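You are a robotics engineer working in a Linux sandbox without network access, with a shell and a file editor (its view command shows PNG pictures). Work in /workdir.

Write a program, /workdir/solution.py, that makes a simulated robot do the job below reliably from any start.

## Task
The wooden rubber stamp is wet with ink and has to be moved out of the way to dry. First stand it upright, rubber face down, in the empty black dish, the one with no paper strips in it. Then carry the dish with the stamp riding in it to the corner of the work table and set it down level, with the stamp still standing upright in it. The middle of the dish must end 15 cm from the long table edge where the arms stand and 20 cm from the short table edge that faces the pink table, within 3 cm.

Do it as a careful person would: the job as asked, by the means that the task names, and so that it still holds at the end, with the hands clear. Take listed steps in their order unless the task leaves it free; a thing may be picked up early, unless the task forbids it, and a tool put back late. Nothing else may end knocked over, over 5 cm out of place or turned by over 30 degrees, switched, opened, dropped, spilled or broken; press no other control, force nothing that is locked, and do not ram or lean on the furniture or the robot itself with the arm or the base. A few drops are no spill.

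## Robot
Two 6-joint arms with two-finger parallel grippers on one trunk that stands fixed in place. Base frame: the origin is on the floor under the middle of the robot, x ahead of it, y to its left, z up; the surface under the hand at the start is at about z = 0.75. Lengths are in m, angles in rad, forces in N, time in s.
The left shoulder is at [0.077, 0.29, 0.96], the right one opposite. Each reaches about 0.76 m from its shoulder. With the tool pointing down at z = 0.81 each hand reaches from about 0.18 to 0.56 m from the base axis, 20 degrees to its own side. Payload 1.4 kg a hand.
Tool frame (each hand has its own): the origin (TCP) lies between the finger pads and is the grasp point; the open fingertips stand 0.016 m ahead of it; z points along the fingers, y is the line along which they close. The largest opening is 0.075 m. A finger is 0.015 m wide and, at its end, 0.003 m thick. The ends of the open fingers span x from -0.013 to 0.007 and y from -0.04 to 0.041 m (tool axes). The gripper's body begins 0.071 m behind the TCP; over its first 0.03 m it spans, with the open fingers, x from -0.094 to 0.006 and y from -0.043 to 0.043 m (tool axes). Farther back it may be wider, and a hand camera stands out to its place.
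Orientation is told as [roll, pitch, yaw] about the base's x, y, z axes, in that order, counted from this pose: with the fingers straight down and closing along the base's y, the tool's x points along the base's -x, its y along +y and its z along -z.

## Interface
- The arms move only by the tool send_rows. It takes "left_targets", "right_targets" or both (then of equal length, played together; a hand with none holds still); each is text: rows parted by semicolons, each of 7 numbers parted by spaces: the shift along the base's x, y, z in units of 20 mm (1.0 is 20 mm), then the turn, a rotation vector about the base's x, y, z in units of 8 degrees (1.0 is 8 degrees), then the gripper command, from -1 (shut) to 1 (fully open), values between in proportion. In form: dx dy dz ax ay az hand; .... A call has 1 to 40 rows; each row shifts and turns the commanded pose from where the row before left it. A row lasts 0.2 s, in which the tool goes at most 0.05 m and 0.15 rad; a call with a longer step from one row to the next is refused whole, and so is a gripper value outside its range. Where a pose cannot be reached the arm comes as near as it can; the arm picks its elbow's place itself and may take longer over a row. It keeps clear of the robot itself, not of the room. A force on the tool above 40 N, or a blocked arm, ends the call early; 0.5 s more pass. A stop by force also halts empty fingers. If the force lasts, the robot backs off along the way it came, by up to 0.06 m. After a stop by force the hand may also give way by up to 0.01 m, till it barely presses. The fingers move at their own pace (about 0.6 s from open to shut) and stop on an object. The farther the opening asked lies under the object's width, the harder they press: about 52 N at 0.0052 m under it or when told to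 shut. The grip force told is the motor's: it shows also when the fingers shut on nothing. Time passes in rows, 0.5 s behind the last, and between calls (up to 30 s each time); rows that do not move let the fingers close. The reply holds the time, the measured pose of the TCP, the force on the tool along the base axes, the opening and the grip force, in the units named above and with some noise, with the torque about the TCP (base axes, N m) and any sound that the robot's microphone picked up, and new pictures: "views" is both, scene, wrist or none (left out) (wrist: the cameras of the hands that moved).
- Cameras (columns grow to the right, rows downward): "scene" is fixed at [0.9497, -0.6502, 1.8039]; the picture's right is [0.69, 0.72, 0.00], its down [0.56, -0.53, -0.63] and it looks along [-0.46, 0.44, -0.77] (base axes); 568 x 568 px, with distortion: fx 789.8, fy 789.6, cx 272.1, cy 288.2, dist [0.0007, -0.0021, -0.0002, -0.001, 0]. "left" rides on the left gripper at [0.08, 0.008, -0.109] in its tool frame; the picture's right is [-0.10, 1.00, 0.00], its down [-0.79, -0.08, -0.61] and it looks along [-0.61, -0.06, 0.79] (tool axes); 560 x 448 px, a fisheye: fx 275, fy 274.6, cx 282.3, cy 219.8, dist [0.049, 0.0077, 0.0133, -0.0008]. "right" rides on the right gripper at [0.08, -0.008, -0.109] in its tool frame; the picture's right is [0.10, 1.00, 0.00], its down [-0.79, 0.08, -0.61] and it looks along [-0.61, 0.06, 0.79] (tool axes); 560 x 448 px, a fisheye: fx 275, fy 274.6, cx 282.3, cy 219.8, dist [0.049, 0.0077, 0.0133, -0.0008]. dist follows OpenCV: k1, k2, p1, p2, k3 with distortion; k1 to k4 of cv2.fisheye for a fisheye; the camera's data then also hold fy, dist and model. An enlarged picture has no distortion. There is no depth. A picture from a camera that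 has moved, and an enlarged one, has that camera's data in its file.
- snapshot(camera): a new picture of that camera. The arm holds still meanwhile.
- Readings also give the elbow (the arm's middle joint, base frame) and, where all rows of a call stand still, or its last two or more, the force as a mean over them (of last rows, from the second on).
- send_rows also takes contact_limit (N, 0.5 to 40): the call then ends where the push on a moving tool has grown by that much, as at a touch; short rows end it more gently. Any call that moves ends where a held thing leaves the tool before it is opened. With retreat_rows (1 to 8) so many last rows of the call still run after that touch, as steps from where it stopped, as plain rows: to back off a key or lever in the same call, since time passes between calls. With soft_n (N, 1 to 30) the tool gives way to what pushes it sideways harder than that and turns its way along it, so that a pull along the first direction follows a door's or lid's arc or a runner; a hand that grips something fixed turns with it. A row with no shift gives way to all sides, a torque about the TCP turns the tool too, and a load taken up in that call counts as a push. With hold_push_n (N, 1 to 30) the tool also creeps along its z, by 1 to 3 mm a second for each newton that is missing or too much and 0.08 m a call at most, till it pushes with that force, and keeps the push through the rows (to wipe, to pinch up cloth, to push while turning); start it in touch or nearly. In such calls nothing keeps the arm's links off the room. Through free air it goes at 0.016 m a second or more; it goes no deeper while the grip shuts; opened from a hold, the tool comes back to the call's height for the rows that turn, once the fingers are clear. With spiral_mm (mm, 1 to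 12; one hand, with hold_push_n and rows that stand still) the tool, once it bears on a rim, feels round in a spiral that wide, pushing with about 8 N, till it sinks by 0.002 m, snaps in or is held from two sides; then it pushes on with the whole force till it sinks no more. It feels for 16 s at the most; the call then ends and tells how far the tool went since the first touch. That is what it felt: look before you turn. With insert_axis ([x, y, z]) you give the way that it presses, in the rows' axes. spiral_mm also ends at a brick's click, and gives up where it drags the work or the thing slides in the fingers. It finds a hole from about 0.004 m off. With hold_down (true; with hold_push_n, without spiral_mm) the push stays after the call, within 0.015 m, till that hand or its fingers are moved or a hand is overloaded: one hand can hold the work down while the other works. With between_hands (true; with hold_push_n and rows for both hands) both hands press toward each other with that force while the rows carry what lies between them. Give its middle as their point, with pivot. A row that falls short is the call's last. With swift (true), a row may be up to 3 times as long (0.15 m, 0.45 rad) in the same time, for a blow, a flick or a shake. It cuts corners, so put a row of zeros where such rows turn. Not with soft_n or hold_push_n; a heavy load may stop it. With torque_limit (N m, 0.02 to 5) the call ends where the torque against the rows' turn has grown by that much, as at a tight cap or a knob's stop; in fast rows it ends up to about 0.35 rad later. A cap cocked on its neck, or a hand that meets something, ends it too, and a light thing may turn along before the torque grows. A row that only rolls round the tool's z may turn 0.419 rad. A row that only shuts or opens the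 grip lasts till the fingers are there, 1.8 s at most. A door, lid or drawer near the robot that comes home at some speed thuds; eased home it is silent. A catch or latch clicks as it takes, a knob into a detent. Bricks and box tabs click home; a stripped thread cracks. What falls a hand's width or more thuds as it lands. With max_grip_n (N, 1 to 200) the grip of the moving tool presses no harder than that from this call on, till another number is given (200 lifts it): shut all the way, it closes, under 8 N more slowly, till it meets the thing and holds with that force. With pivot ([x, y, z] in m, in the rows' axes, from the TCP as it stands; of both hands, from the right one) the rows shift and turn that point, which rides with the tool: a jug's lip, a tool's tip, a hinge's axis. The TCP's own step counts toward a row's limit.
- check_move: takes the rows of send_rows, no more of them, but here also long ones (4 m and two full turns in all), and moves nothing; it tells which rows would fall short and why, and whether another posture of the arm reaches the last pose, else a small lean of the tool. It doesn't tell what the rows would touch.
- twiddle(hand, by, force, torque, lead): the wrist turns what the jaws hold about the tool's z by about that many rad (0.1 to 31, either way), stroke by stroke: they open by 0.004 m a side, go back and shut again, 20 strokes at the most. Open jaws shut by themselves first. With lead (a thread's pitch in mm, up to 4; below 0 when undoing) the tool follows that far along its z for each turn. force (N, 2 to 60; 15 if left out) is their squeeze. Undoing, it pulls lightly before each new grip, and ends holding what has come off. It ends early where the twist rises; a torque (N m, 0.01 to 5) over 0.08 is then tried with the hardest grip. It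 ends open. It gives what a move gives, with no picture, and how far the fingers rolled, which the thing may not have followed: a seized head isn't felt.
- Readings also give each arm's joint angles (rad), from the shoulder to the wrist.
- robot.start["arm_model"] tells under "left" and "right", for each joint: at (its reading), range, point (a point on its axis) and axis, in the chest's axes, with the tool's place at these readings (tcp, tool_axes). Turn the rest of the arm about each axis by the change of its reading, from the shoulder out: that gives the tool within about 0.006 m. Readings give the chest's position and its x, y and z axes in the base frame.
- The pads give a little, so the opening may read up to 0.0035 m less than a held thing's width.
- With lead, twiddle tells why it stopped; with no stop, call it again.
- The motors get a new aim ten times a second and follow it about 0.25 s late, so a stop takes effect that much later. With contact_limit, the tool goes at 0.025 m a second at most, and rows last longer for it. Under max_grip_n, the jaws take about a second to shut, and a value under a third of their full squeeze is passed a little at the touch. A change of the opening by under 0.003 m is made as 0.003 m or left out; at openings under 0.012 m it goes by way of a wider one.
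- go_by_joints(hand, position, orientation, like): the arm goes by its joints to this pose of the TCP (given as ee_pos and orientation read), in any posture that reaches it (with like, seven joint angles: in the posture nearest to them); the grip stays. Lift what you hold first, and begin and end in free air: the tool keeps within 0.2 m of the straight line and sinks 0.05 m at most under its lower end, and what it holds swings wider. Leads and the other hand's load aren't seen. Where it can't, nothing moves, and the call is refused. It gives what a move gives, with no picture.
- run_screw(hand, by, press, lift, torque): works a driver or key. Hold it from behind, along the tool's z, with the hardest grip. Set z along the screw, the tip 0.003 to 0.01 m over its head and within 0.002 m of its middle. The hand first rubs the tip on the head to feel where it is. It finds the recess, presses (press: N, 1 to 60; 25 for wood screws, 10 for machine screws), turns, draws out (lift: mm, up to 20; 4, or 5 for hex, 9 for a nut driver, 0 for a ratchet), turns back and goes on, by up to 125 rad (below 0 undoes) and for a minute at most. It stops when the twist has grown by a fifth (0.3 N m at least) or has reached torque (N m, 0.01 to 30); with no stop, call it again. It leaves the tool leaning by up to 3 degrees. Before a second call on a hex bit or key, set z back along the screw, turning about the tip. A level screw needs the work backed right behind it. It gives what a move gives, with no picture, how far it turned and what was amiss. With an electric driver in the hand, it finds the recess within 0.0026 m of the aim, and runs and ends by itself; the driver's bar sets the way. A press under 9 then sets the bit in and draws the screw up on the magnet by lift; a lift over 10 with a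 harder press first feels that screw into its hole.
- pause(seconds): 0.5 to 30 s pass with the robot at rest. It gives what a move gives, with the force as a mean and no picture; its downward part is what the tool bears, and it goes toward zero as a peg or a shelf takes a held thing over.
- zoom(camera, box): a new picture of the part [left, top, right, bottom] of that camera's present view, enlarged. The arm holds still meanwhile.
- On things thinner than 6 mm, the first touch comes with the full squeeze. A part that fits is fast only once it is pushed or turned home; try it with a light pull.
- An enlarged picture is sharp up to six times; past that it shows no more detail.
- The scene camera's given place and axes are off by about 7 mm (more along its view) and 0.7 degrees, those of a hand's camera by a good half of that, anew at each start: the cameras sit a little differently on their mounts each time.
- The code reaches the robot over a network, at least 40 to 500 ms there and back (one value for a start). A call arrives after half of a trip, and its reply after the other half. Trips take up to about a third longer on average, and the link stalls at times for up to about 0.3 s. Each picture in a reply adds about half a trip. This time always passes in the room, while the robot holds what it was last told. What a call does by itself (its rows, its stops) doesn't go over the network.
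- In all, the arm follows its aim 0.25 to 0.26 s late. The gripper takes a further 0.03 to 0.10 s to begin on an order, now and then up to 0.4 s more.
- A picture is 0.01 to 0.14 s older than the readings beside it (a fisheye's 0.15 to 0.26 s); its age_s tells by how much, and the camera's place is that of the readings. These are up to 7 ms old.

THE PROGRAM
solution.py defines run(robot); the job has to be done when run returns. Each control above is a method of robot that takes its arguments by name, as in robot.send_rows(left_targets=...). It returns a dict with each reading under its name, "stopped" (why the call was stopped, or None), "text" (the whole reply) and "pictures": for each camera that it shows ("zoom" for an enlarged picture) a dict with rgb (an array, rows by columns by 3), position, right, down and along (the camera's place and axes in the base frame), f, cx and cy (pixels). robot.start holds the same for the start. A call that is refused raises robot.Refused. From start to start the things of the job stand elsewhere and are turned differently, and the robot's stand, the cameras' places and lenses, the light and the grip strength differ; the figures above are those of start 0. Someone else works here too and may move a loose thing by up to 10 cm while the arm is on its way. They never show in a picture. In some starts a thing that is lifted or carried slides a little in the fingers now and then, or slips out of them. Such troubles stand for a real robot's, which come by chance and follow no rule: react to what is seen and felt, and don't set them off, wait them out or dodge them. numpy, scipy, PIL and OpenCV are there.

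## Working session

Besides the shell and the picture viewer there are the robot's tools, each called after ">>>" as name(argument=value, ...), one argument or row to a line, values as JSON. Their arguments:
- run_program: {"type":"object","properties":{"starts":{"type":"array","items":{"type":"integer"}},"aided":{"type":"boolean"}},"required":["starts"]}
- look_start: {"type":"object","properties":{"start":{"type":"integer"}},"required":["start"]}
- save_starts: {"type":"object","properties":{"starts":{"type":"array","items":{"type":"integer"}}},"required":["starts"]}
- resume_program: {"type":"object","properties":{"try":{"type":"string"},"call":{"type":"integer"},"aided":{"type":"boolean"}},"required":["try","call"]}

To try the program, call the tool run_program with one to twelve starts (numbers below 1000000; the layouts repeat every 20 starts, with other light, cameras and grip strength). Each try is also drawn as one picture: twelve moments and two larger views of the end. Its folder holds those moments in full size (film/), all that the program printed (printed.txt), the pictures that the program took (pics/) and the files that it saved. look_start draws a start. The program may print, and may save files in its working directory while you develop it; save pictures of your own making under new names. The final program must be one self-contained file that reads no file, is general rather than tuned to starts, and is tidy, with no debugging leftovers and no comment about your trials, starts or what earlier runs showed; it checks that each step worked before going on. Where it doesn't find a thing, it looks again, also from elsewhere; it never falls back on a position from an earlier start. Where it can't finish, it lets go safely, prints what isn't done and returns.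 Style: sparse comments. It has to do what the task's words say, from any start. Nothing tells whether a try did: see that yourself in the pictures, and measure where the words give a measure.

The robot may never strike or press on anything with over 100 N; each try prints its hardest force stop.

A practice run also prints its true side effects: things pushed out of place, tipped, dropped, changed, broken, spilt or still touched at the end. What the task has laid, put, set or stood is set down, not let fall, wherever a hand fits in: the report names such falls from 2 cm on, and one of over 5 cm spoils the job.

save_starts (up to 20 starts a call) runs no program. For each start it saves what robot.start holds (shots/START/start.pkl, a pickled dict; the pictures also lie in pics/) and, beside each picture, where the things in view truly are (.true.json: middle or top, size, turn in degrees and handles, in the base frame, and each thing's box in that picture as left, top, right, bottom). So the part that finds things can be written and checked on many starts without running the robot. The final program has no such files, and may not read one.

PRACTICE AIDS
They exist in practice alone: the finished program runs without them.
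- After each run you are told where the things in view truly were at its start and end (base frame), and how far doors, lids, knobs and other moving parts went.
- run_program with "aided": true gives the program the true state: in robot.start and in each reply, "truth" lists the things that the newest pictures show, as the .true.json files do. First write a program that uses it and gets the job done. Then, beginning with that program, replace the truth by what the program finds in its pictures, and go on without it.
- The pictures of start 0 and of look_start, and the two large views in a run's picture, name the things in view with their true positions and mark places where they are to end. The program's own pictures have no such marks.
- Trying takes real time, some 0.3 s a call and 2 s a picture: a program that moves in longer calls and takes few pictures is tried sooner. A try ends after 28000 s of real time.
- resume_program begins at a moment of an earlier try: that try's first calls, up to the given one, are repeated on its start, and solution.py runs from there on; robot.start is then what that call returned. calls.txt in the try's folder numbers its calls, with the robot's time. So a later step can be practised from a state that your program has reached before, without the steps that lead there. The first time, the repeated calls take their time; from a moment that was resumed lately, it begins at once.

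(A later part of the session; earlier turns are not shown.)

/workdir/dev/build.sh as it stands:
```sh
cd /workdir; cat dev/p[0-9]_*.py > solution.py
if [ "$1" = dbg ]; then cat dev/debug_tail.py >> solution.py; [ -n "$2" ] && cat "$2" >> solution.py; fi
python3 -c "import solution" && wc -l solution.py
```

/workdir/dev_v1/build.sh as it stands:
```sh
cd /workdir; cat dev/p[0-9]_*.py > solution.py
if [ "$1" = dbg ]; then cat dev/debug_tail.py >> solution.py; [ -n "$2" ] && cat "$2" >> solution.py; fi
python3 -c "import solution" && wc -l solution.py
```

```bash
cd /workdir; cat dev/p4_job.py
```

```text
# ---------------------------------------------------------------- choosing grips

def knob_pose(stamp, yaw, pitch):
    knob, R = placed(KNOB, stamp), hand(yaw, pitch)
    return Pose(knob - R @ (KNOB_IN_HAND if knob[2] - lowest(stamp) > 0.03 else KNOB_AT_TIPS), R)


def rim_pose(foot, yaw, pitch, side):
    """The pinch on the rim that has the dish to the hand's left (side 1) or right (side -1)."""
    return Pose(foot + turn(UP * yaw) @ (RIM_GRIP * [1, -side, 1]), hand(yaw, pitch))


def above(pose, height):
    """A waypoint over a grip, drawn back towards the robot the more the higher it is."""
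    ahead = unit(np.cross(pose.R[:, 1], UP))
    return shifted(pose, UP * height - 0.6 * max(0.0, height - 0.045) * ahead)


def hovering(held, R, spot, z):
    """The tool pose with these axes that has the stamp's foot over a spot and its lowest point at z."""
    stamp = compose(Pose(np.zeros(3), R), held)
    return Pose(np.r_[(spot - stamp.p)[:2], z - lowest(stamp)], R)


def room(tool, opening, shape, pose):
    """The gap between a thing and the hand with its fingers and camera."""
    points = placed(shape.surface, compose(inverse(tool), pose))
    z, back, front, thickness = np.array(FINGER[::-1]).T
    x, y, depth = points.T
    aside = np.abs(y) - opening / 2 - np.interp(depth, z, thickness)
    along = np.maximum(x - np.interp(depth, z, front), np.interp(depth, z, back) - x)
    return min(np.maximum.reduce([aside, along, depth - z[-1]]).min(),
               np.linalg.norm(points - CAMERA, axis=1).min() - CAMERA_RADIUS)


def grip_cost(grip, failed):
    """A hand that leans forward a little sees best; a grip like one that has just failed comes last."""
    alike = sum(other.arm is grip.arm and other.side == grip.side and abs(other.yaw - grip.yaw) < 0.4 for other in failed)
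    return grip._replace(cost=grip.cost + 3 * (grip.pitch - np.radians(22)) ** 2 + 0.3 * alike)


def cheapest(grips):
    return sorted((grip for grip in grips if grip.cost < 50), key=lambda grip: grip.cost)


def rim_grips(arm, dish, stamp):
    for yaw in arm.azimuth(dish.p) + np.radians(np.arange(-90, 91, 15)):
        for pitch in np.radians([15, 25, 35]):
            for side in (1, -1):
                pose = rim_pose(dish.p, yaw, pitch, side)
                gap = room(pose, RIM_OPENING, Stamp, stamp) if stamp else 0.008
                if gap > 0.001:
                    yield Grip(arm.strain(shifted(pose, 0.04 * UP)) + 300 * max(0.0, 0.007 - gap), arm, yaw, pitch, side)


def best_yaw(arms, foot, grip):
    """The cost and the yaw with which all these arms best hold the dish at a place."""
    return min((sum(arm.strain(shifted(rim_pose(foot, yaw, grip.pitch, grip.side), 0.04 * UP)) for arm in arms), yaw)
               for yaw in np.radians(np.arange(-75, 76, 15)))


def stamp_spot(dish, grip):
    """Where in the dish the stamp leaves most room for the pinch on the rim."""
    return dish.p + UP * DISH_FLOOR + grip.side * STAMP_ASIDE * towards(grip.yaw + np.pi / 2)


def stamp_turns(stamp, grip):
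    """Turns that bring the stamp's long side about in line with that pinch, with their costs."""
    least = wrap(grip.yaw - heading(stamp.R[:, 0]), np.pi)
    return [(2 * slack ** 2, least + half + slack) for half in (-np.pi, 0, np.pi)
            for slack in np.radians([-24, -12, 0, 12, 24]) if abs(least + half + slack) < 2.2]


def knob_grips(arm, stamp, spot=None, turns=None):
    """Grips on the standing stamp; with a spot, those that also get it there with one of the turns."""
    def strains(pose, yaws):
        return [min(99, arm.strain(shifted(knob_pose(pose, yaw, pitch), STAMP_LIFT * UP))) for yaw in yaws]

    fan = np.radians(np.arange(-96, 97, 12))
    for pitch in np.radians([15, 25, 35, 45]):
        yaws = arm.azimuth(stamp.p) + fan
        costs = strains(stamp, yaws)
        if spot is not None:
            ends = arm.azimuth(spot) + fan
            there = strains(Pose(spot, np.eye(3)), ends)
            costs += np.min([slack + np.interp(yaws + by, ends, there, 99, 99) for slack, by in turns], axis=0)
        yield from (Grip(cost, arm, yaw, pitch, 0) for cost, yaw in zip(costs, yaws))


def righting_grips(arm, stamp, dish):
    """Grips across the knob of a fallen stamp that can swing it upright."""
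    for way in (1, -1):
        yaw = heading(-way * stamp.R[:, 2])
        for pitch in np.radians(np.arange(-35, 46, 10)):
            end = pitch - way * lean(stamp.R)
            short = abs(end - np.clip(end, *STANDING_PITCH))
            pose = knob_pose(stamp, yaw, pitch)
            if short < 0.45 and room(pose, KNOB_OPENING, Dish, dish) > 0.001:
                strain = max(arm.strain(pose), arm.strain(above(pose, 0.07)))
                yield Grip(strain + 8 * short + 3 * (end - np.radians(22)) ** 2, arm, yaw, pitch, 0)


def stands_in(stamp, dish):
    local = compose(inverse(dish), stamp)
    return lean(local.R) < UPRIGHT and np.hypot(*local.p[:2]) < 0.025 and abs(local.p[2] - DISH_FLOOR) < 0.012


# ---------------------------------------------------------------- seeing the things

def on_table(view, thing, shape, z=TABLE_Z):
    """A thing seen from afar, slid along its line of sight till it rests at the height z."""
    middle = thing.p + shape.middle * thing.R[:, 2]
    height = middle[2] - placed(shape.surface, thing)[:, 2].min()
    return shifted(thing, view.at_height(view.project(middle), z + height) - middle)


def see_stamp(view, guess, reach=0.008):
    wide = reach > 0.015
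    guesses = [Pose(guess.p, turn(UP * a) @ guess.R) for a in ((0, -0.2, 0.2) if wide else (0,))]
    stamp = locate(view, Stamp(), guesses, reach, (0.88, 0.94, 1.0, 1.06, 1.12) if wide else (0.96, 1.0, 1.04))
    return stamp if stamp.quality > SURE else None


def see_dish(view, guess, stamp, reach=0.008):
    depths = np.linspace(0.85, 1.15, 11) if reach > 0.015 else np.linspace(0.94, 1.06, 5)
    dish = locate(view, Dish(Stamp().hiders(view, stamp)), [guess], reach, depths)
    return dish if dish.quality > SURE else None


def resting_stamp(arm, guess, reach):
    view = arm.look()
    stamp = see_stamp(view, guess, reach)
    if not stamp:
        raise Trouble('the stamp is not where it was')
    return compose(arm.level_by(view, stamp), stamp) if lean(guess.R) < UPRIGHT else stamp


def resting_dish(arm, dish, stamp, reach):
    """The dish, and the stamp in it if that shows."""
    view = arm.look()
    seen = see_stamp(view, stamp, reach)
    dish = see_dish(view, dish, seen or stamp, reach)
    if not dish:
        raise Trouble('the dish is not where it was')
    change = arm.level_by(view, dish)
    return compose(change, dish), seen and compose(change, seen)


def held_stamp(arm, view, held):
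    """The stamp's pose in the tool frame."""
    if not 0.02 < arm.width < 0.034:
        raise Trouble('the knob is not between the fingers')
    guess = compose(arm.pose, held)
    stamp = see_stamp(view, guess) or see_stamp(view, guess, 0.025)
    if not stamp:
        raise Trouble('the stamp has moved in the fingers')
    return compose(inverse(arm.pose), stamp)


def held_dish(arm, held, rider):
    """The dish's pose in the tool frame; rider is the stamp's pose in the dish."""
    if not 0.0025 < arm.width < 0.015:
        raise Trouble('the rim is not between the fingers')
    view, guess = arm.look(), compose(arm.pose, held)
    dish = see_dish(view, guess, compose(guess, rider)) or see_dish(view, guess, compose(guess, rider), 0.02)
    if not dish:
        raise Trouble('the dish has moved in the fingers')
    return compose(inverse(arm.pose), Pose(dish.p, guess.R @ righting(guess.R.T @ dish.R).T))


# ---------------------------------------------------------------- the job

class Job:
    def __init__(self, robot):
        self.robot = robot
        self.arms = self.left, self.right = Arm(robot, 'left'), Arm(robot, 'right')
        self.failed = []

    # ---- surveying

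    def scene_view(self, around=None, view=None):
        if around is None:
            picture = self.robot.snapshot(camera='scene')['pictures']['scene']
        else:
            half = int(np.clip(0.11 * view.scale(around), 48, 140))
            u, v = (int(x) for x in np.clip(view.project(around), half, view.size - 1 - half))
            picture = self.robot.zoom(camera='scene', box=[u - half, v - half, u + half, v + half])['pictures']['zoom']
        view = View(picture)
        view.covers = [(view.hull(link), -0.015) for arm in self.arms for link in arm.links()]
        return view

    def survey_from_afar(self):
        view = self.scene_view()
        dish, stamp = find_dish(view, Dish()), None
        places = [view.at_height(pixel, TABLE_Z + Stamp.middle) for pixel in wood_patches(view)]
        if dish:
            dish = on_table(view, Pose(dish.p, np.eye(3)), Dish)
            close = self.scene_view(dish.p + UP * DISH_HEIGHT, view)
            stamp = find_stamp(close) if all(apart(place, dish.p) < 0.07 for place in places[:1]) else None
            better = locate(close, Dish(Stamp().hiders(close, stamp)), [dish], 0.009, (0.98, 1.0, 1.02))
            if better.quality > SURE:
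                dish = on_table(close, Pose(better.p, np.eye(3)), Dish)
        for place in places:
            if not stamp or stamp.quality < 0.7:
                other = find_stamp(self.scene_view(place, view))
                stamp = other if other and (not stamp or other.quality > stamp.quality) else stamp
        if stamp:
            inside = dish and apart(on_table(view, stamp, Stamp).p, dish.p) < RIM_RADIUS
            stamp = on_table(view, stamp, Stamp, TABLE_Z + (DISH_FLOOR if inside else 0.0))
        return Scene(dish, stamp, find_goal(view))

    def survey_by_hand(self, arm, at, pitch):
        arm.move(Pose(np.r_[at[:2], TABLE_Z + 0.21], hand(0, pitch)), 0.15)
        arm.set_opening(WIDE_OPEN)
        view = arm.look()
        arm.park()
        stamp = find_stamp(view)
        dish = find_dish(view, Dish(Stamp().hiders(view, stamp)))
        if dish:
            change = arm.level_by(view, dish)
            drop = Pose(UP * (TABLE_Z - compose(change, dish).p[2]), np.eye(3))
            view.move(drop)
            dish, stamp = (thing and compose(drop, compose(change, thing)) for thing in (dish, stamp))
        return Scene(dish, stamp, find_goal(view))

    def survey(self):
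        """The scene camera's view, and the hands' where something is missing, in doubt or said to be done."""
        for arm in self.arms:
            arm.park()
        dish, stamp, goal = self.survey_from_afar()
        lookouts = [(self.right, (0.36, -0.15), 0.1), (self.left, (0.36, 0.2), 0.3), (self.right, (0.34, 0.0), 0.3),
                    (self.right, (0.42, -0.3), 0.2), (self.left, (0.38, 0.42), 0.3)]
        arrived = dish and goal is not None and apart(dish.p, goal) < 0.06
        second_look = arrived or (stamp and len(self.failed) % 3 == 2)
        if arrived:
            lookouts.insert(0, (self.right, goal - [0.09, 0, 0], 0.09))
        elif second_look:
            lookouts.insert(0, (self.left if stamp.p[1] > 0 else self.right, (min(stamp.p[0] - 0.12, 0.4), stamp.p[1]), 0.2))

        for lookout in lookouts:
            if dish and stamp and goal is not None and not second_look:
                break
            seen, second_look = self.survey_by_hand(*lookout), False
            if seen.dish:
                if dish and apart(dish.p, seen.dish.p) < 0.05:
                    offset = seen.dish.p - dish.p
                    stamp, goal = stamp and shifted(stamp, offset), None if goal is None else goal + offset
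                dish = seen.dish
            stamp = seen.stamp or stamp
            if seen.goal is not None and (goal is None or (arrived and seen.dish and apart(goal, seen.goal) < 0.03)):
                goal = seen.goal
        for thing, name in ((dish, 'dish'), (stamp, 'stamp'), (goal, "table's corner")):
            if thing is None:
                raise Trouble(f'the {name} is not in sight')
        return Scene(dish, stamp, goal)

    # ---- the stamp

    def take_stamp(self, stamp, grip):
        """Lift the stamp. Returns its pose in the tool frame and the table's height as this arm reads it."""
        arm, standing, base = grip.arm, lean(stamp.R) < UPRIGHT, lowest(stamp) - TABLE_Z
        yaw_to_axis = grip.yaw - heading(stamp.R[:, 2])

        def grasp(height):
            return above(knob_pose(stamp, grip.yaw if standing else heading(stamp.R[:, 2]) + yaw_to_axis, grip.pitch), height)

        arm.move(grasp(0.085), 0.15)
        arm.set_opening(WIDE_OPEN)
        stamp = resting_stamp(arm, stamp, 0.04)
        if not standing:
            arm.set_opening(KNOB_OPENING)
        for height in (0.04, 0.0, 0.0, 0.0, 0.0):
            arm.move(grasp(height), within=0.004 if height else 0.002)
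            stamp = resting_stamp(arm, stamp, 0.014)
            if np.linalg.norm(grasp(0).p - arm.pose.p) < 0.003:
                break
        if np.linalg.norm(grasp(0).p - arm.pose.p) > 0.007:
            raise Trouble('the hand does not get round the knob')
        held = compose(inverse(arm.pose), stamp)
        arm.set_opening(0.0, max_grip_n=30)
        held = held_stamp(arm, arm.look(), held)
        arm.move(shifted(arm.pose, UP * (STAMP_LIFT - base)), within=0.004)
        return held, lowest(stamp) - base

    def put_stamp_down(self, arm, held, floor, dish, near):
        """Stand the stamp on a bare part of the table."""
        start, foot = arm.pose, compose(arm.pose, held).p
        pitch = np.clip(np.arctan2(-held.R[0, 2], -held.R[2, 2]), *STANDING_PITCH)
        for spot in sorted(bare_spots(self.scene_view()), key=lambda spot: apart(spot, near))[:80]:
            options = [hand(arm.azimuth(spot) + yaw, pitch) for yaw in np.radians(np.arange(-90, 91, 15))]
            costs = [arm.strain(hovering(held, R, spot, floor + STAMP_LIFT)) + np.linalg.norm(turn_between(start.R, R))
                     if room(hovering(held, R, spot, floor), WIDE_OPEN, Dish, dish) > 0.015 else np.inf for R in options]
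            if min(costs) < np.inf:
                break
        else:
            raise Trouble('there is no bare place for the stamp')
        R = options[np.argmin(costs)]
        for part in np.linspace(0.2, 1, 5):
            on_the_way = turn(part * turn_between(start.R, R)) @ start.R
            arm.move(hovering(held, on_the_way, foot + part * (spot - foot), floor + STAMP_LIFT))
        arm.move(hovering(held, R, spot, floor + 0.014), within=0.004)
        arm.lower(0.014)
        arm.set_opening(WIDE_OPEN)
        arm.move(above(arm.pose, 0.045))

    @staticmethod
    def axes_in_dish(arm, held, dish, rim_grip):
        """The upright stamp's axes, in line with the coming pinch, with which this arm reaches the dish best."""
        stamp = compose(arm.pose, held)
        options = []
        for slack, by in stamp_turns(stamp, rim_grip):
            over = Pose(stamp_spot(dish, rim_grip) + 0.03 * UP, turn(UP * (heading(stamp.R[:, 0]) + by)))
            options.append((slack + arm.strain(compose(over, inverse(held))), over.R))
        cost, R = min(options, key=lambda option: option[0])
        if cost == np.inf:
            raise Trouble('the dish is out of reach')
        return R

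    def bring_stamp(self, arm, held, dish, rim_grip):
        """Carry the stamp over the dish and down into it, steering by the hand's camera."""
        upright = self.axes_in_dish(arm, held, dish, rim_grip)
        heights, stage, seen = (STAMP_LIFT - DISH_FLOOR, 0.026, 0.010), 0, None
        for _ in range(30):
            stamp = compose(arm.pose, held)
            miss = stamp_spot(dish, rim_grip) + UP * heights[stage] - stamp.p
            if seen and np.hypot(*miss[:2]) < 0.003 and abs(miss[2]) < 0.005:
                stage += 1
                if stage == len(heights):
                    return stamp, dish
                continue
            part = min(1.0, 0.07 / np.hypot(*miss[:2]))
            step = Pose(stamp.p + miss * [part, part, 1], turn(part * turn_between(stamp.R, upright)) @ stamp.R)
            arm.move(compose(step, inverse(held)), within=None if part < 1 else 0.003)

            view = arm.look()
            held = held_stamp(arm, view, held)
            stamp = compose(arm.pose, held)
            if apart(stamp.p, dish.p) > 0.15:
                continue
            seen = see_dish(view, dish, stamp, 0.012 if seen else 0.04)
            if not seen and stage == 0:
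                seen = find_dish(view, Dish(Stamp().hiders(view, stamp)))
                upright = self.axes_in_dish(arm, held, seen or dish, rim_grip)
            if seen:
                dish = compose(arm.level_by(view, seen), seen)
            elif apart(stamp.p, dish.p) < 0.015:
                raise Trouble('the dish is not where it was')
        raise Trouble('the stamp does not come to rest over the dish')

    def stand_stamp(self, dish, stamp, grip, rim_grip):
        arm = grip.arm
        held, floor = self.take_stamp(stamp, grip)
        try:
            stamp, dish = self.bring_stamp(arm, held_stamp(arm, arm.look(), held), dish, rim_grip)
        except Trouble:
            if arm.holding:
                arm.move(hovering(held, arm.pose.R, compose(arm.pose, held).p, floor + STAMP_LIFT), within=0.004)
                self.put_stamp_down(arm, held, floor, dish, stamp.p)
            raise
        held = compose(inverse(arm.pose), stamp)
        arm.lower(stamp.p[2] - dish.p[2] - DISH_FLOOR)
        stamp = compose(arm.pose, held)
        arm.set_opening(WIDE_OPEN)
        arm.move(above(arm.pose, 0.06))
        dish, stamp = resting_dish(arm, dish, stamp, 0.014)
        if not (stamp and stands_in(stamp, dish)):
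            raise Trouble('the stamp does not stand in the dish')

    # ---- the dish

    def take_dish(self, dish, stamp, grip):
        """Pinch the rim. Returns the dish and the stamp as the hand has seen them."""
        arm = grip.arm

        def pinch(height):
            outward = -grip.side * towards(grip.yaw + np.pi / 2)
            return above(shifted(rim_pose(dish.p, grip.yaw, grip.pitch, grip.side), 0.0015 * outward), height)

        arm.move(pinch(0.11), 0.15)
        arm.set_opening(WIDE_OPEN)
        dish, stamp = resting_dish(arm, dish, stamp, 0.035)
        if not (stamp and stands_in(stamp, dish)):
            raise Trouble('the stamp does not stand in the dish')
        if room(pinch(0), RIM_OPENING, Stamp, stamp) < -0.001:
            raise Trouble('the stamp is in the way of the fingers')
        arm.set_opening(RIM_OPENING)
        for height in (0.06, 0.03, 0.0, 0.0):
            for _ in range(3):
                arm.move(pinch(height), within=0.002)
                dish, seen = resting_dish(arm, dish, stamp, 0.012)
                stamp = seen or stamp
                if apart(pinch(height).p, arm.pose.p) < 0.003:
                    break
            if np.linalg.norm(pinch(0).p - arm.pose.p) < 0.003:
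                break
        if np.linalg.norm(pinch(0).p - arm.pose.p) > 0.006:
            raise Trouble('the fingers do not get over the rim')
        arm.set_opening(0.0, max_grip_n=45)
        return dish, stamp

    def carry_dish(self, dish, stamp, grip, place, yaw):
        arm = grip.arm
        start, stamp = self.take_dish(dish, stamp, grip)
        if apart(start.p, dish.p) < 0.025:
            place = place + start.p - dish.p
        rider, floor = compose(inverse(start), stamp), start.p[2]
        held = held_dish(arm, compose(inverse(arm.pose), start), rider)
        end = Pose(np.r_[place[:2], floor + DISH_LIFT], turn(UP * (yaw - grip.yaw)) @ start.R)
        try:
            arm.move(shifted(arm.pose, UP * DISH_LIFT), 0.03, within=0.005)
            for _ in range(14):
                held = held_dish(arm, held, rider)
                now = compose(arm.pose, held)
                if apart(now.p, end.p) < 0.005 and lean(now.R) < 0.05:
                    break
                if placed(FINGERTIP, inverse(held))[2] > DISH_HEIGHT - 0.007:
                    raise Trouble('the dish is sliding out of the fingers')
                part = min(1.0, 0.08 / (apart(now.p, end.p) + 1e-6))
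                level = righting(now.R) @ now.R
                step = Pose(now.p + (end.p - now.p) * [part, part, 1], turn(part * turn_between(level, end.R)) @ level)
                arm.move(compose(step, inverse(held)))
        finally:
            if arm.holding:
                now = compose(arm.pose, held)
                low = Pose(np.r_[now.p[:2], floor + 0.012], righting(now.R) @ now.R)
                arm.move(compose(low, inverse(held)), 0.03, within=0.004)
                arm.lower(compose(arm.pose, held).p[2] - floor)
                arm.set_opening(RIM_OPENING - 0.002)
        arm.move(above(arm.pose, 0.04), 0.03)
        arm.move(above(arm.pose, 0.06))

    # ---- the whole

    def rank(self, grips):
        return cheapest(grip_cost(grip, filter(None, self.failed)) for grip in grips)

    def plan_carry(self, dish, stamp, goal):
        """A grip, and the place and yaw to carry the dish to: the goal, or else where the other arm can take over."""
        halfway = np.array([goal[0] - 0.04, 0.0, TABLE_Z])
        plans = []
        for arm in self.arms:
            for grip in self.rank(rim_grips(arm, dish, stamp))[:6]:
                cost, yaw = best_yaw([arm], goal, grip)
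                plans.append((grip.cost + cost, grip, goal, yaw))
                if cost == np.inf and apart(dish.p, halfway) > 0.04:
                    cost, yaw = best_yaw(self.arms, halfway, grip)
                    plans.append((grip.cost + cost + 2, grip, halfway, yaw))
        plans = sorted((plan for plan in plans if plan[0] < np.inf), key=lambda plan: plan[0])
        return plans[0][1:] if plans else None

    def move_stamp_aside(self, dish, stamp, grip, near):
        held, floor = self.take_stamp(stamp, grip)
        self.put_stamp_down(grip.arm, held_stamp(grip.arm, grip.arm.look(), held), floor, dish, near)

    def next_step(self, dish, stamp, goal):
        """The grip of the step that the scene calls for, and that step."""
        carry = stands_in(stamp, dish) and self.plan_carry(dish, stamp, goal)
        if carry:
            return carry[0], lambda: self.carry_dish(dish, stamp, *carry)
        carry = self.plan_carry(dish, None, goal)
        if not carry:
            raise Trouble('the dish is out of reach')
        if lean(stamp.R) < UPRIGHT:
            spot, turns = stamp_spot(dish, carry[0]), stamp_turns(stamp, carry[0])
            grips = self.rank(grip for arm in self.arms for grip in knob_grips(arm, stamp, spot, turns))
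            if grips:
                return grips[0], lambda: self.stand_stamp(dish, stamp, grips[0], carry[0])
            grips = self.rank(grip for arm in self.arms for grip in knob_grips(arm, stamp))
            near = np.array([goal[0] - 0.05, 0.0, TABLE_Z])
        else:
            grips = self.rank(grip for arm in self.arms for grip in righting_grips(arm, stamp, dish))
            near = stamp.p
        if not grips:
            raise Trouble('no hand can take the stamp')
        return grips[0], lambda: self.move_stamp_aside(dish, stamp, grips[0], near)

    def let_go(self):
        for arm in self.arms:
            try:
                if arm.holding:
                    arm.lower(0.0, give=0.014)
            finally:
                if arm.opening == 0:
                    arm.set_opening(KNOB_OPENING if arm.width > 0.015 else RIM_OPENING - 0.002)
                arm.rise(TABLE_Z + 0.13)


def run(robot):
    job, scene = Job(robot), None
    for steps_left in range(20, -1, -1):
        grip = scene = None
        try:
            scene = job.survey()
            if stands_in(scene.stamp, scene.dish) and apart(scene.dish.p, scene.goal) < (0.025 if job.failed else 0.018):
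                print('Done: the stamp stands in the dish, and the dish at the corner.')
                return
            if not steps_left or len(job.failed) >= 8:
                break
            grip, step = job.next_step(*scene)
            step()
            job.failed.clear()
        except (Trouble, robot.Refused) as trouble:
            print(f'Looking again: {trouble}.')
            job.failed.append(grip)
            try:
                job.let_go()
            except (Trouble, robot.Refused) as second:
                print(f'While letting go: {second}.')
            if len(job.failed) > 8:
                break
    if not (scene and stands_in(scene.stamp, scene.dish)):
        print('Not done: the stamp is not seen to stand in the dish.')
    print('Not done: the dish with the stamp is not seen at the corner.')
```

```bash
cd /workdir; cat dev/debug_tail.py; echo ------; cat dev/x_common.py; echo ------; cat dev/x1.py; echo -----; grep -n "refine.info" dev/*.py; cat dev/final_err.py; cat dev/moved.py; cat dev/lib.py dev/util.py dev/show.py
```

```text
# ======== development logging ========
import pickle as _pk, traceback as _tb, time as _time
_run = run
import builtins as _bi
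_OUT = []
def _p(*a): _OUT.append(' '.join(map(str, a)))
def print(*a):
    _p('!!', f"#{_ST.get('n', 0)}", *a); _bi.print(f"#{_ST.get('n', 0)}", *a)
_LOG = []; _ST = dict(t=0.0, truth={})
np.set_printoptions(precision=1, suppress=True, linewidth=200)
def _truth(r):
    for t in r.get('truth') or []:
        if t['name'] in ('rubber stamp', 'empty dish'): _ST['truth'][t['name'].split()[1]] = t
def _tr():
    return ' '.join(f"{k}={t['centre']}y{t['yaw']:.0f}t{t['tilt']}" for k, t in _ST['truth'].items())
class _Rec:
    def __init__(s, r): s._r = r; s.start = r.start; s.Refused = r.Refused; _truth(r.start)
    def __getattr__(s, n):
        f = getattr(s._r, n)
        def g(**k):
            r = f(**k); _truth(r); _ST['t'] = r.get('time_s', _ST['t']); _ST['n'] = _ST.get('n', 0) + 1
            if n == 'send_rows':
                h = 'left' if 'left_targets' in k else 'right'
                d = np.array([[float(x) for x in row.split()] for row in k[h + '_targets'].split(';')])
                _p(f"      #{_ST['n']} {r['time_s']} {h[0]} d{d[:, :3].sum(0) * 20} a{d[:, 3:6].sum(0) * 8} -> {np.array(r[h + '_ee_pos']) * 1000} F{r[h + '_contact_force']} w{r[h + '_gripper_width']} {r['stopped'] or ''} {[l for l in r['text'].splitlines() if 'sound' in l or 'heard' in l] or ''}")
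            else:
                _ST['pic'] = _ST['n']
            return r
        return g
def _fmt(x):
    if isinstance(x, (Pose, Sight)):
        return f"[{x.p * 1000} y{np.degrees(heading(x.R[:, 0])):.0f} t{np.degrees(np.cross(UP, x.R[:, 2])[:2])}" + (f" q{x.quality:.2f}]" if isinstance(x, Sight) else ']')
    if isinstance(x, Grip): return f"Grip({x.cost:.2f} {x.arm.name} y{np.degrees(x.yaw):.0f} p{np.degrees(x.pitch):.0f} s{x.side})"
    if isinstance(x, tuple): return '(' + ', '.join(map(_fmt, x)) + ')'
    if isinstance(x, np.ndarray): return str(x * 1000) if x.ndim == 1 else 'R'
    if isinstance(x, float): return f'{x:.4f}'
    return str(x)
def _wrap(owner, name, static=False, enter=False):
    f = owner[name] if isinstance(owner, dict) else getattr(owner, name)
    def g(*a, **k):
        if enter: _p(f"> {name} #{_ST.get('n', 0)}", ' '.join(_fmt(x) for x in a if isinstance(x, (tuple, np.ndarray, float))))
        r = f(*a, **k)
        _p(f"{'<' if enter else '   '} {name} #{_ST.get('n', 0)}: {_fmt(r)} {_tr() if name.startswith(('see_s', 'see_d', 'survey')) else ''}")
        if name in ('see_stamp', 'see_dish'):
            v = a[0]; _LOG.append(dict(n=_ST['pic'], kind=name, c=v.c, R=v.R, guess=tuple(a[1]), out=r and tuple(r), covers=v.covers, truth=dict(_ST['truth'])))
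        return r
    if isinstance(owner, dict): owner[name] = g
    else: setattr(owner, name, staticmethod(g) if static else g)
for _n in ('see_stamp', 'see_dish', 'held_stamp', 'held_dish', 'find_stamp'): _wrap(globals(), _n)
for _n in ('survey_from_afar', 'survey_by_hand', 'plan_carry'): _wrap(Job, _n)
for _n in ('take_stamp', 'bring_stamp', 'take_dish', 'carry_dish', 'stand_stamp', 'put_stamp_down', 'move_stamp_aside'): _wrap(Job, _n, enter=True)
_wrap(Arm, 'lower', enter=True)
_lv = Arm.level_by
def _level(s, v, t):
    r = _lv(s, v, t); _p(f"    skew {np.degrees(s.skew)} mount {s.mount * 1000} q{s.mount_quality:.2f} -> {_fmt(compose(r, t))}"); return r
Arm.level_by = _level
def run(robot):
    t0 = _time.process_time()
    try:
        rec = _Rec(robot)
        if '_prepare' in globals(): _prepare(rec)
        _run(rec)
    finally:
        _pk.dump(_LOG, open('log.pkl', 'wb')); _p('cpu', round(_time.process_time() - t0), 'time', _ST['t']); open('debug.txt', 'w').write('\n'.join(_OUT) + '\n')
------

def _prepare(robot):
    rng = np.random.default_rng(int(abs(sum(robot.start['left_ee_pos']) + 7 * sum(robot.start['right_ee_pos'])) * 1e4) + SEED)
    mode = MODES[rng.integers(len(MODES))]
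    J = Job(robot); dish, stamp, goal = J.survey()
    carry = J.plan_carry(dish, None, goal)
    grip = J.rank(g for a in J.arms for g in knob_grips(a, stamp, stamp_spot(dish, carry[0]), stamp_turns(stamp, carry[0])))[0]
    arm = grip.arm
    def push(stamp):
        d = stamp.R[:, 1] * rng.choice([-1, 1]); d[2] = 0
        R = hand(arm.azimuth(stamp.p), 0.45); top = stamp.p + UP * 0.078
        arm.move(Pose(top - 0.045 * d + UP * 0.05, R), 0.15); arm.set_opening(0.004)
        arm.move(Pose(top - 0.045 * d, R), within=0.003); arm.move(Pose(top + 0.025 * d, R), 0.04); arm.rise(0.88)
    if mode == 'rim':
        held, floor = J.take_stamp(stamp, grip)
        u = towards(heading(stamp.p - dish.p) + rng.uniform(-0.5, 0.5)); r = rng.uniform(0.035, 0.062)
        arm.move(hovering(held, arm.pose.R, dish.p + u * (r + 0.03), floor + STAMP_LIFT), within=0.003)
        v = arm.look(); seen = see_dish(v, dish, compose(arm.pose, held), 0.04) or dish
        arm.move(hovering(held, arm.pose.R, seen.p + u * r, floor + STAMP_LIFT), within=0.003)
        arm.set_opening(WIDE_OPEN); arm.rise(0.9)
    if mode == 'table':
        arm.move(above(knob_pose(stamp, grip.yaw, grip.pitch), 0.085), 0.15); push(resting_stamp(arm, stamp, 0.04))
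    if mode == 'dish':
        J.stand_stamp(dish, stamp, grip, carry[0]); push(resting_dish(arm, dish, Pose(stamp_spot(dish, carry[0]), turn(UP * carry[0].yaw)), 0.035)[1])
    arm.set_opening(WIDE_OPEN); arm.park(); r = robot.send_rows(left_targets='0 0 0 0 0 0 1', views='scene')
    print('PREPARED', mode, _tr())
    robot.start = dict(robot.start, **{k: v for k, v in r.items() if k.startswith(('left_', 'right_'))})
------

SEED = 0; MODES = ['rim', 'rim', 'table', 'dish']

def _prepare(robot):
    rng = np.random.default_rng(int(abs(sum(robot.start['left_ee_pos']) + 7 * sum(robot.start['right_ee_pos'])) * 1e4) + SEED)
    mode = MODES[rng.integers(len(MODES))]
    J = Job(robot); dish, stamp, goal = J.survey()
    carry = J.plan_carry(dish, None, goal)
    grip = J.rank(g for a in J.arms for g in knob_grips(a, stamp, stamp_spot(dish, carry[0]), stamp_turns(stamp, carry[0])))[0]
    arm = grip.arm
    def push(stamp):
        d = stamp.R[:, 1] * rng.choice([-1, 1]); d[2] = 0
        R = hand(arm.azimuth(stamp.p), 0.45); top = stamp.p + UP * 0.078
        arm.move(Pose(top - 0.045 * d + UP * 0.05, R), 0.15); arm.set_opening(0.004)
        arm.move(Pose(top - 0.045 * d, R), within=0.003); arm.move(Pose(top + 0.025 * d, R), 0.04); arm.rise(0.88)
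    if mode == 'rim':
        held, floor = J.take_stamp(stamp, grip)
        u = towards(heading(stamp.p - dish.p) + rng.uniform(-0.5, 0.5)); r = rng.uniform(0.035, 0.062)
        arm.move(hovering(held, arm.pose.R, dish.p + u * (r + 0.03), floor + STAMP_LIFT), within=0.003)
        v = arm.look(); seen = see_dish(v, dish, compose(arm.pose, held), 0.04) or dish
        arm.move(hovering(held, arm.pose.R, seen.p + u * r, floor + STAMP_LIFT), within=0.003)
        arm.set_opening(WIDE_OPEN); arm.rise(0.9)
    if mode == 'table':
        arm.move(above(knob_pose(stamp, grip.yaw, grip.pitch), 0.085), 0.15); push(resting_stamp(arm, stamp, 0.04))
    if mode == 'dish':
        J.stand_stamp(dish, stamp, grip, carry[0]); push(resting_dish(arm, dish, Pose(stamp_spot(dish, carry[0]), turn(UP * carry[0].yaw)), 0.035)[1])
    arm.set_opening(WIDE_OPEN); arm.park(); r = robot.send_rows(left_targets='0 0 0 0 0 0 1', views='scene')
    print('PREPARED', mode, _tr())
    robot.start = dict(robot.start, **{k: v for k, v in r.items() if k.startswith(('left_', 'right_'))})
-----
dev/calib.py:12:            s=refine(v,sh[0],pose,sigma,prior); item[1]=s; I=refine.info
dev/p2_vision.py:279:    refine.info = dict(px=pixels, n=normals, d=miss - J @ x, dd=miss, w=strength, J=J, X=points)
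dev/sol_v1_dbg.py:377:    refine.info = dict(px=pixels, n=normals, d=miss - J @ x, dd=miss, w=strength, J=J, X=points)
import re,glob,sys,numpy as np
sys.path.insert(0,'/workdir/dev'); from util import *
A=[];B=[]
for f in sorted(sum((glob.glob(f'/workdir/runs/{p}*/debug.txt') for p in sys.argv[1:]),[])):
    i=int(re.search(r'start(\d+)',f)[1]); T=start(i%20)[1]
    c=[v for k,v in T.items() if 'corner' in k]
    for j in range(i%20,80,20):
        if not c: c=[v for k,v in start(j)[1].items() if 'corner' in k]
    goal=(np.array(c[0].get('top') or c[0]['centre'])+[0.02,0,0])[:2]*1000
    L=open(f).read().splitlines()
    for key,O in(('survey_from_afar',A),('survey_by_hand',B)):
        l=[l for l in L if key in l][-1]
        num=lambda s:np.array([float(x) for x in s.split()])[:2]
        try:
            d=num(re.search(r'\(\[\[([^]]*)\]',l)[1]); g=num(re.search(r', \[([^][]*)\]\)',l)[1]); t=np.array(eval(re.search(r'dish=(\[[^]]*\])',l)[1]))[:2]*1000
            O.append((d-g)-(t-goal))
        except Exception as e: print(f,key,l[:150]); O.append([np.nan]*2)
A=np.array(A);B=np.array(B)
for n,X in(('scene',A),('hand',B),('mean',(A+B)/2)): print(n,np.nanmean(X,0).round(1),np.nanstd(X,0).round(1),np.nanmax(np.hypot(*X.T)).round(1))
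import re,sys,glob,numpy as np
for f in sorted(sum((glob.glob(f'/workdir/runs/{p}*/debug.txt') for p in sys.argv[1:]),[])):
    last={}; w={'l':0.075,'r':0.075}; heldsince=False; out=[]
    for l in open(f):
        m=re.search(r'#\d+ [\d.]+ ([lr]) d.* w([\d.]+)',l)
        if m:
            w[m[1]]=float(m[2])
            if w[m[1]]<0.012 or 0.024<w[m[1]]<0.034: heldsince=True
        t={k:np.array(eval(v)) for k,v in re.findall(r'(stamp|dish)=(\[[^]]*\])',l)}
        if t:
            for k in t:
                if k in last and not heldsince and np.linalg.norm(t[k]-last[k])>0.004: out.append(f"{k}@{re.search(r'#[0-9]+',l)[0]} {((t[k]-last[k])*1000).round()}")
            last.update(t); heldsince=any(x<0.012 or 0.024<x<0.034 for x in w.values())
    if out: print(f.split('/')[3],out)
import sys; sys.path.insert(0,"/workdir/dev")
import glob as _g
for _f in sorted(_g.glob('/workdir/dev/p[0-9]_*.py')): exec(compile(open(_f).read(),_f,'exec'))
from util import *
def draw(view,items,scale=2):
    im=(255*(np.clip(view.rgb[:,:,::-1],0,255)/255.)**0.6).astype('u1'); im=cv2.resize(im,None,fx=scale,fy=scale,interpolation=cv2.INTER_CUBIC)
    for shape,pose in items:
      if pose is None: continue
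      for p in shape.edges(view,pose)[1]:
        cv2.circle(im,tuple(np.round(((p+.5)*scale-.5)*16).astype(int)),14,(0,255,0) if isinstance(shape,Stamp) else (255,255,0),-1,cv2.LINE_AA,4)
    return im
import numpy as np, cv2, pickle, json
def tile(ims,n):
    ims=list(ims)
    while len(ims)%n: ims.append(ims[0]*0)
    return np.vstack([np.hstack(ims[i:i+n]) for i in range(0,len(ims),n)])
def start(i):
    d=pickle.load(open(f'/workdir/shots/{i}/start.pkl','rb'))
    T={}
    for c in ['scene','left','right']:
        for t in json.load(open(f'/workdir/shots/{i}/pics/000_{c}.true.json'))['things']:
            T.setdefault(t['name'],dict(t)); T[t['name']]['box_'+c]=t.get('box')
    return d,T
gam=lambda im,g=0.7:(255*(im/255.)**g).astype('uint8')
exec(open('/workdir/dev/replay.py').read())
ims=[]
for a in sys.argv[2:]:
    r,n=a.split(':'); es=[e for e in views(r) if e['n']==int(n)]
    v=view_of(es[0]); items=[]
    for e in es:
        o=e['out'] or e['guess']; items.append((Stamp() if e['kind']=='see_stamp' else Dish(),Pose(*o[:2])))
    im=draw(v,items,2); g=es[0]['guess']
    u=v.project(g[0]+g[1][:,2]*0.04)*2; u=np.clip(u,[220,170],[1120-220,896-170]).astype(int)
    im=im[u[1]-170:u[1]+170,u[0]-220:u[0]+220].copy(); cv2.putText(im,a+(' %.2f'%es[0]['out'][2] if es[0]['out'] else ' none'),(4,14),0,0.45,(255,0,0),1); ims.append(im)
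cv2.imwrite(f'/workdir/pics/{sys.argv[1]}.png',tile(ims,3))
```

```bash
cd /workdir; sed -i '/refine.info = dict/d' dev/p2_vision.py; sh dev/build.sh dbg
```

```text
1267 solution.py
```

>>> run_program(
  starts=[100,101,102,103,104,105,106,107,108,109,110,111],
  aided=true,
)

```text
start 100: the program ran to its end; ended at 129 s after 93 calls; force stops 0; side effects: none; picture: runs/013_start100/film.png
truly, at the start (base frame, m): rubber stamp middle [0.394, 0.181, 0.789], turned -153.0 degrees; empty dish middle [0.481, -0.045, 0.765], turned -94.0 degrees; work table corner by the pink table top [0.43, -0.25, 0.75], turned -90.0 degrees
truly, at the end (base frame, m): rubber stamp middle [0.451, -0.251, 0.794], turned -171.0 degrees; empty dish middle [0.451, -0.247, 0.765], turned -116.0 degrees; work table corner by the pink table top [0.43, -0.25, 0.75], turned -90.0 degrees
#87 Looking again: the dish is out of reach.
#93 Done: the stamp stands in the dish, and the dish at the corner.

start 101: the program ran to its end; ended at 129 s after 91 calls; force stops 0; side effects: none; picture: runs/013_start101/film.png
truly, at the start (base frame, m): rubber stamp middle [0.523, 0.149, 0.789], turned -69.0 degrees; empty dish middle [0.529, -0.001, 0.765], turned 174.0 degrees; work table corner by the pink table top [0.53, -0.2, 0.75], turned -90.0 degrees
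truly, at the end (base frame, m): rubber stamp middle [0.554, -0.197, 0.794], turned -155.0 degrees; empty dish middle [0.549, -0.19, 0.765], turned 156.0 degrees; work table corner by the pink table top [0.53, -0.2, 0.75], turned -90.0 degrees
#91 Done: the stamp stands in the dish, and the dish at the corner.

start 102: the program ran to its end; ended at 122 s after 95 calls; force stops 0; side effects: none; picture: runs/013_start102/film.png
truly, at the start (base frame, m): rubber stamp middle [0.487, 0.137, 0.789], turned 169.0 degrees; empty dish middle [0.376, 0.053, 0.765], turned -97.0 degrees; work table corner by the pink table top [0.43, -0.2, 0.75], turned -90.0 degrees
truly, at the end (base frame, m): rubber stamp middle [0.442, -0.193, 0.794], turned -172.0 degrees; empty dish middle [0.446, -0.199, 0.765], turned -124.0 degrees; work table corner by the pink table top [0.43, -0.2, 0.75], turned -90.0 degrees
truly, parts that move: spray button slides from 0 (shut) to 4 (open) mm: -0 at the start, -0 to -0 on the way, -0 at the end
#95 Done: the stamp stands in the dish, and the dish at the corner.

start 103: the program ran to its end; ended at 160 s after 126 calls; force stops 0; side effects: none; picture: runs/013_start103/film.png
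truly, at the start (base frame, m): rubber stamp middle [0.554, 0.242, 0.789], turned 15.0 degrees; empty dish middle [0.563, 0.141, 0.765], turned 16.0 degrees; work table corner by the pink table top [0.53, -0.15, 0.75], turned -90.0 degrees
truly, at the end (base frame, m): rubber stamp middle [0.557, -0.136, 0.794], turned -9.0 degrees; empty dish middle [0.55, -0.142, 0.765], turned 22.0 degrees; work table corner by the pink table top [0.53, -0.15, 0.75], turned -90.0 degrees
truly, parts that move: spray button slides from 0 (shut) to 4 (open) mm: -0 at the start, -0 to -0 on the way, -0 at the end
#76 Looking again: the left arm stopped in row 7 (left hand): the held thing left the tool; the commanded pose is now the measured one.
#126 Done: the stamp stands in the dish, and the dish at the corner.

start 104: the program ran to its end; ended at 115 s after 92 calls; force stops 0; side effects: none; picture: runs/013_start104/film.png
truly, at the start (base frame, m): rubber stamp middle [0.538, 0.189, 0.789], turned 60.0 degrees; empty dish middle [0.53, 0.088, 0.765], turned 3.0 degrees; work table corner by the pink table top [0.48, -0.15, 0.75], turned -90.0 degrees
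truly, at the end (base frame, m): rubber stamp middle [0.494, -0.139, 0.794], turned 24.0 degrees; empty dish middle [0.496, -0.146, 0.765], turned 1.0 degrees; work table corner by the pink table top [0.48, -0.15, 0.75], turned -90.0 degrees
truly, parts that move: spray button slides from 0 (shut) to 4 (open) mm: -0 at the start, -0 to -0 on the way, -0 at the end
#92 Done: the stamp stands in the dish, and the dish at the corner.

start 105: the program ran to its end; ended at 148 s after 98 calls; force stops 0; side effects: none; picture: runs/013_start105/film.png
truly, at the start (base frame, m): rubber stamp middle [0.371, 0.182, 0.789], turned -59.0 degrees; empty dish middle [0.495, 0.046, 0.765], turned -7.0 degrees; work table corner by the pink table top [0.43, -0.25, 0.75], turned -90.0 degrees
truly, at the end (base frame, m): rubber stamp middle [0.448, -0.237, 0.794], turned -4.0 degrees; empty dish middle [0.448, -0.244, 0.765], turned -23.0 degrees; work table corner by the pink table top [0.43, -0.25, 0.75], turned -90.0 degrees
#98 Done: the stamp stands in the dish, and the dish at the corner.

start 106: the program ran to its end; ended at 143 s after 106 calls; force stops 0; side effects: none; picture: runs/013_start106/film.png
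truly, at the start (base frame, m): rubber stamp middle [0.504, 0.276, 0.789], turned 101.0 degrees; empty dish middle [0.522, 0.039, 0.765], turned -48.0 degrees; work table corner by the pink table top [0.53, -0.2, 0.75], turned -90.0 degrees
truly, at the end (base frame, m): rubber stamp middle [0.548, -0.207, 0.794], turned 20.0 degrees; empty dish middle [0.547, -0.203, 0.765], turned -75.0 degrees; work table corner by the pink table top [0.53, -0.2, 0.75], turned -90.0 degrees
truly, parts that move: spray button slides from 0 (shut) to 4 (open) mm: -0 at the start, -0 to -0 on the way, -0 at the end
#106 Done: the stamp stands in the dish, and the dish at the corner.

start 107: the program ran to its end; ended at 124 s after 89 calls; force stops 0; side effects: none; picture: runs/013_start107/film.png
truly, at the start (base frame, m): rubber stamp middle [0.525, 0.187, 0.789], turned -2.0 degrees; empty dish middle [0.41, 0.073, 0.765], turned 172.0 degrees; work table corner by the pink table top [0.48, -0.15, 0.75], turned -90.0 degrees
truly, at the end (base frame, m): rubber stamp middle [0.489, -0.134, 0.794], turned 12.0 degrees; empty dish middle [0.495, -0.142, 0.765], turned 149.0 degrees; work table corner by the pink table top [0.48, -0.15, 0.75], turned -90.0 degrees
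truly, parts that move: spray button slides from 0 (shut) to 4 (open) mm: -0 at the start, -0 to -0 on the way, -0 at the end
#89 Done: the stamp stands in the dish, and the dish at the corner.

start 108: the program ran to its end; ended at 114 s after 91 calls; force stops 0; side effects: none; picture: runs/013_start108/film.png
truly, at the start (base frame, m): rubber stamp middle [0.429, 0.18, 0.789], turned 22.0 degrees; empty dish middle [0.367, 0.027, 0.765], turned 119.0 degrees; work table corner by the pink table top [0.43, -0.2, 0.75], turned -90.0 degrees; metal sheet middle [0.729, 0.062, 0.751], turned -93.0 degrees
truly, at the end (base frame, m): rubber stamp middle [0.438, -0.181, 0.794], turned 18.0 degrees; empty dish middle [0.439, -0.189, 0.765], turned 91.0 degrees; work table corner by the pink table top [0.43, -0.2, 0.75], turned -90.0 degrees
#91 Done: the stamp stands in the dish, and the dish at the corner.

start 109: the program ran to its end; ended at 236 s after 166 calls; force stops 0; side effects: none; picture: runs/013_start109/film.png
truly, at the start (base frame, m): rubber stamp middle [0.505, 0.261, 0.789], turned -55.0 degrees; empty dish middle [0.554, 0.076, 0.765], turned -131.0 degrees; work table corner by the pink table top [0.48, -0.2, 0.75], turned -90.0 degrees
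truly, at the end (base frame, m): rubber stamp middle [0.504, -0.204, 0.794], turned -161.0 degrees; empty dish middle [0.501, -0.198, 0.765], turned -177.0 degrees; work table corner by the pink table top [0.48, -0.2, 0.75], turned -90.0 degrees
truly, parts that move: spray button slides from 0 (shut) to 4 (open) mm: -0 at the start, -0 to -0 on the way, -0 at the end
#99 Looking again: the dish is out of reach.
#142 Looking again: the dish is out of reach.
#148 Looking again: the dish is out of reach.
#154 Looking again: the dish is out of reach.
#160 Looking again: a thing that should stand flat is tilted.
#166 Done: the stamp stands in the dish, and the dish at the corner.

start 110: the program ran to its end; ended at 132 s after 90 calls; force stops 0; side effects: none; picture: runs/013_start110/film.png
truly, at the start (base frame, m): rubber stamp middle [0.486, 0.101, 0.789], turned 18.0 degrees; empty dish middle [0.544, 0.003, 0.765], turned 86.0 degrees; work table corner by the pink table top [0.48, -0.2, 0.75], turned -90.0 degrees
truly, at the end (base frame, m): rubber stamp middle [0.494, -0.197, 0.794], turned 6.0 degrees; empty dish middle [0.496, -0.192, 0.765], turned 61.0 degrees; work table corner by the pink table top [0.48, -0.2, 0.75], turned -90.0 degrees
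#90 Done: the stamp stands in the dish, and the dish at the corner.

start 111: the program ran to its end; ended at 198 s after 125 calls; force stops 0; side effects: none; picture: runs/013_start111/film.png
truly, at the start (base frame, m): rubber stamp middle [0.432, 0.248, 0.789], turned -90.0 degrees; empty dish middle [0.513, 0.143, 0.765], turned 85.0 degrees; work table corner by the pink table top [0.48, -0.15, 0.75], turned -90.0 degrees
truly, at the end (base frame, m): rubber stamp middle [0.501, -0.152, 0.794], turned -11.0 degrees; empty dish middle [0.499, -0.145, 0.765], turned 105.0 degrees; work table corner by the pink table top [0.48, -0.15, 0.75], turned -90.0 degrees
truly, parts that move: spray button slides from 0 (shut) to 4 (open) mm: -0 at the start, -0 to -0 on the way, -0 at the end
#125 Done: the stamp stands in the dish, and the dish at the corner.
```

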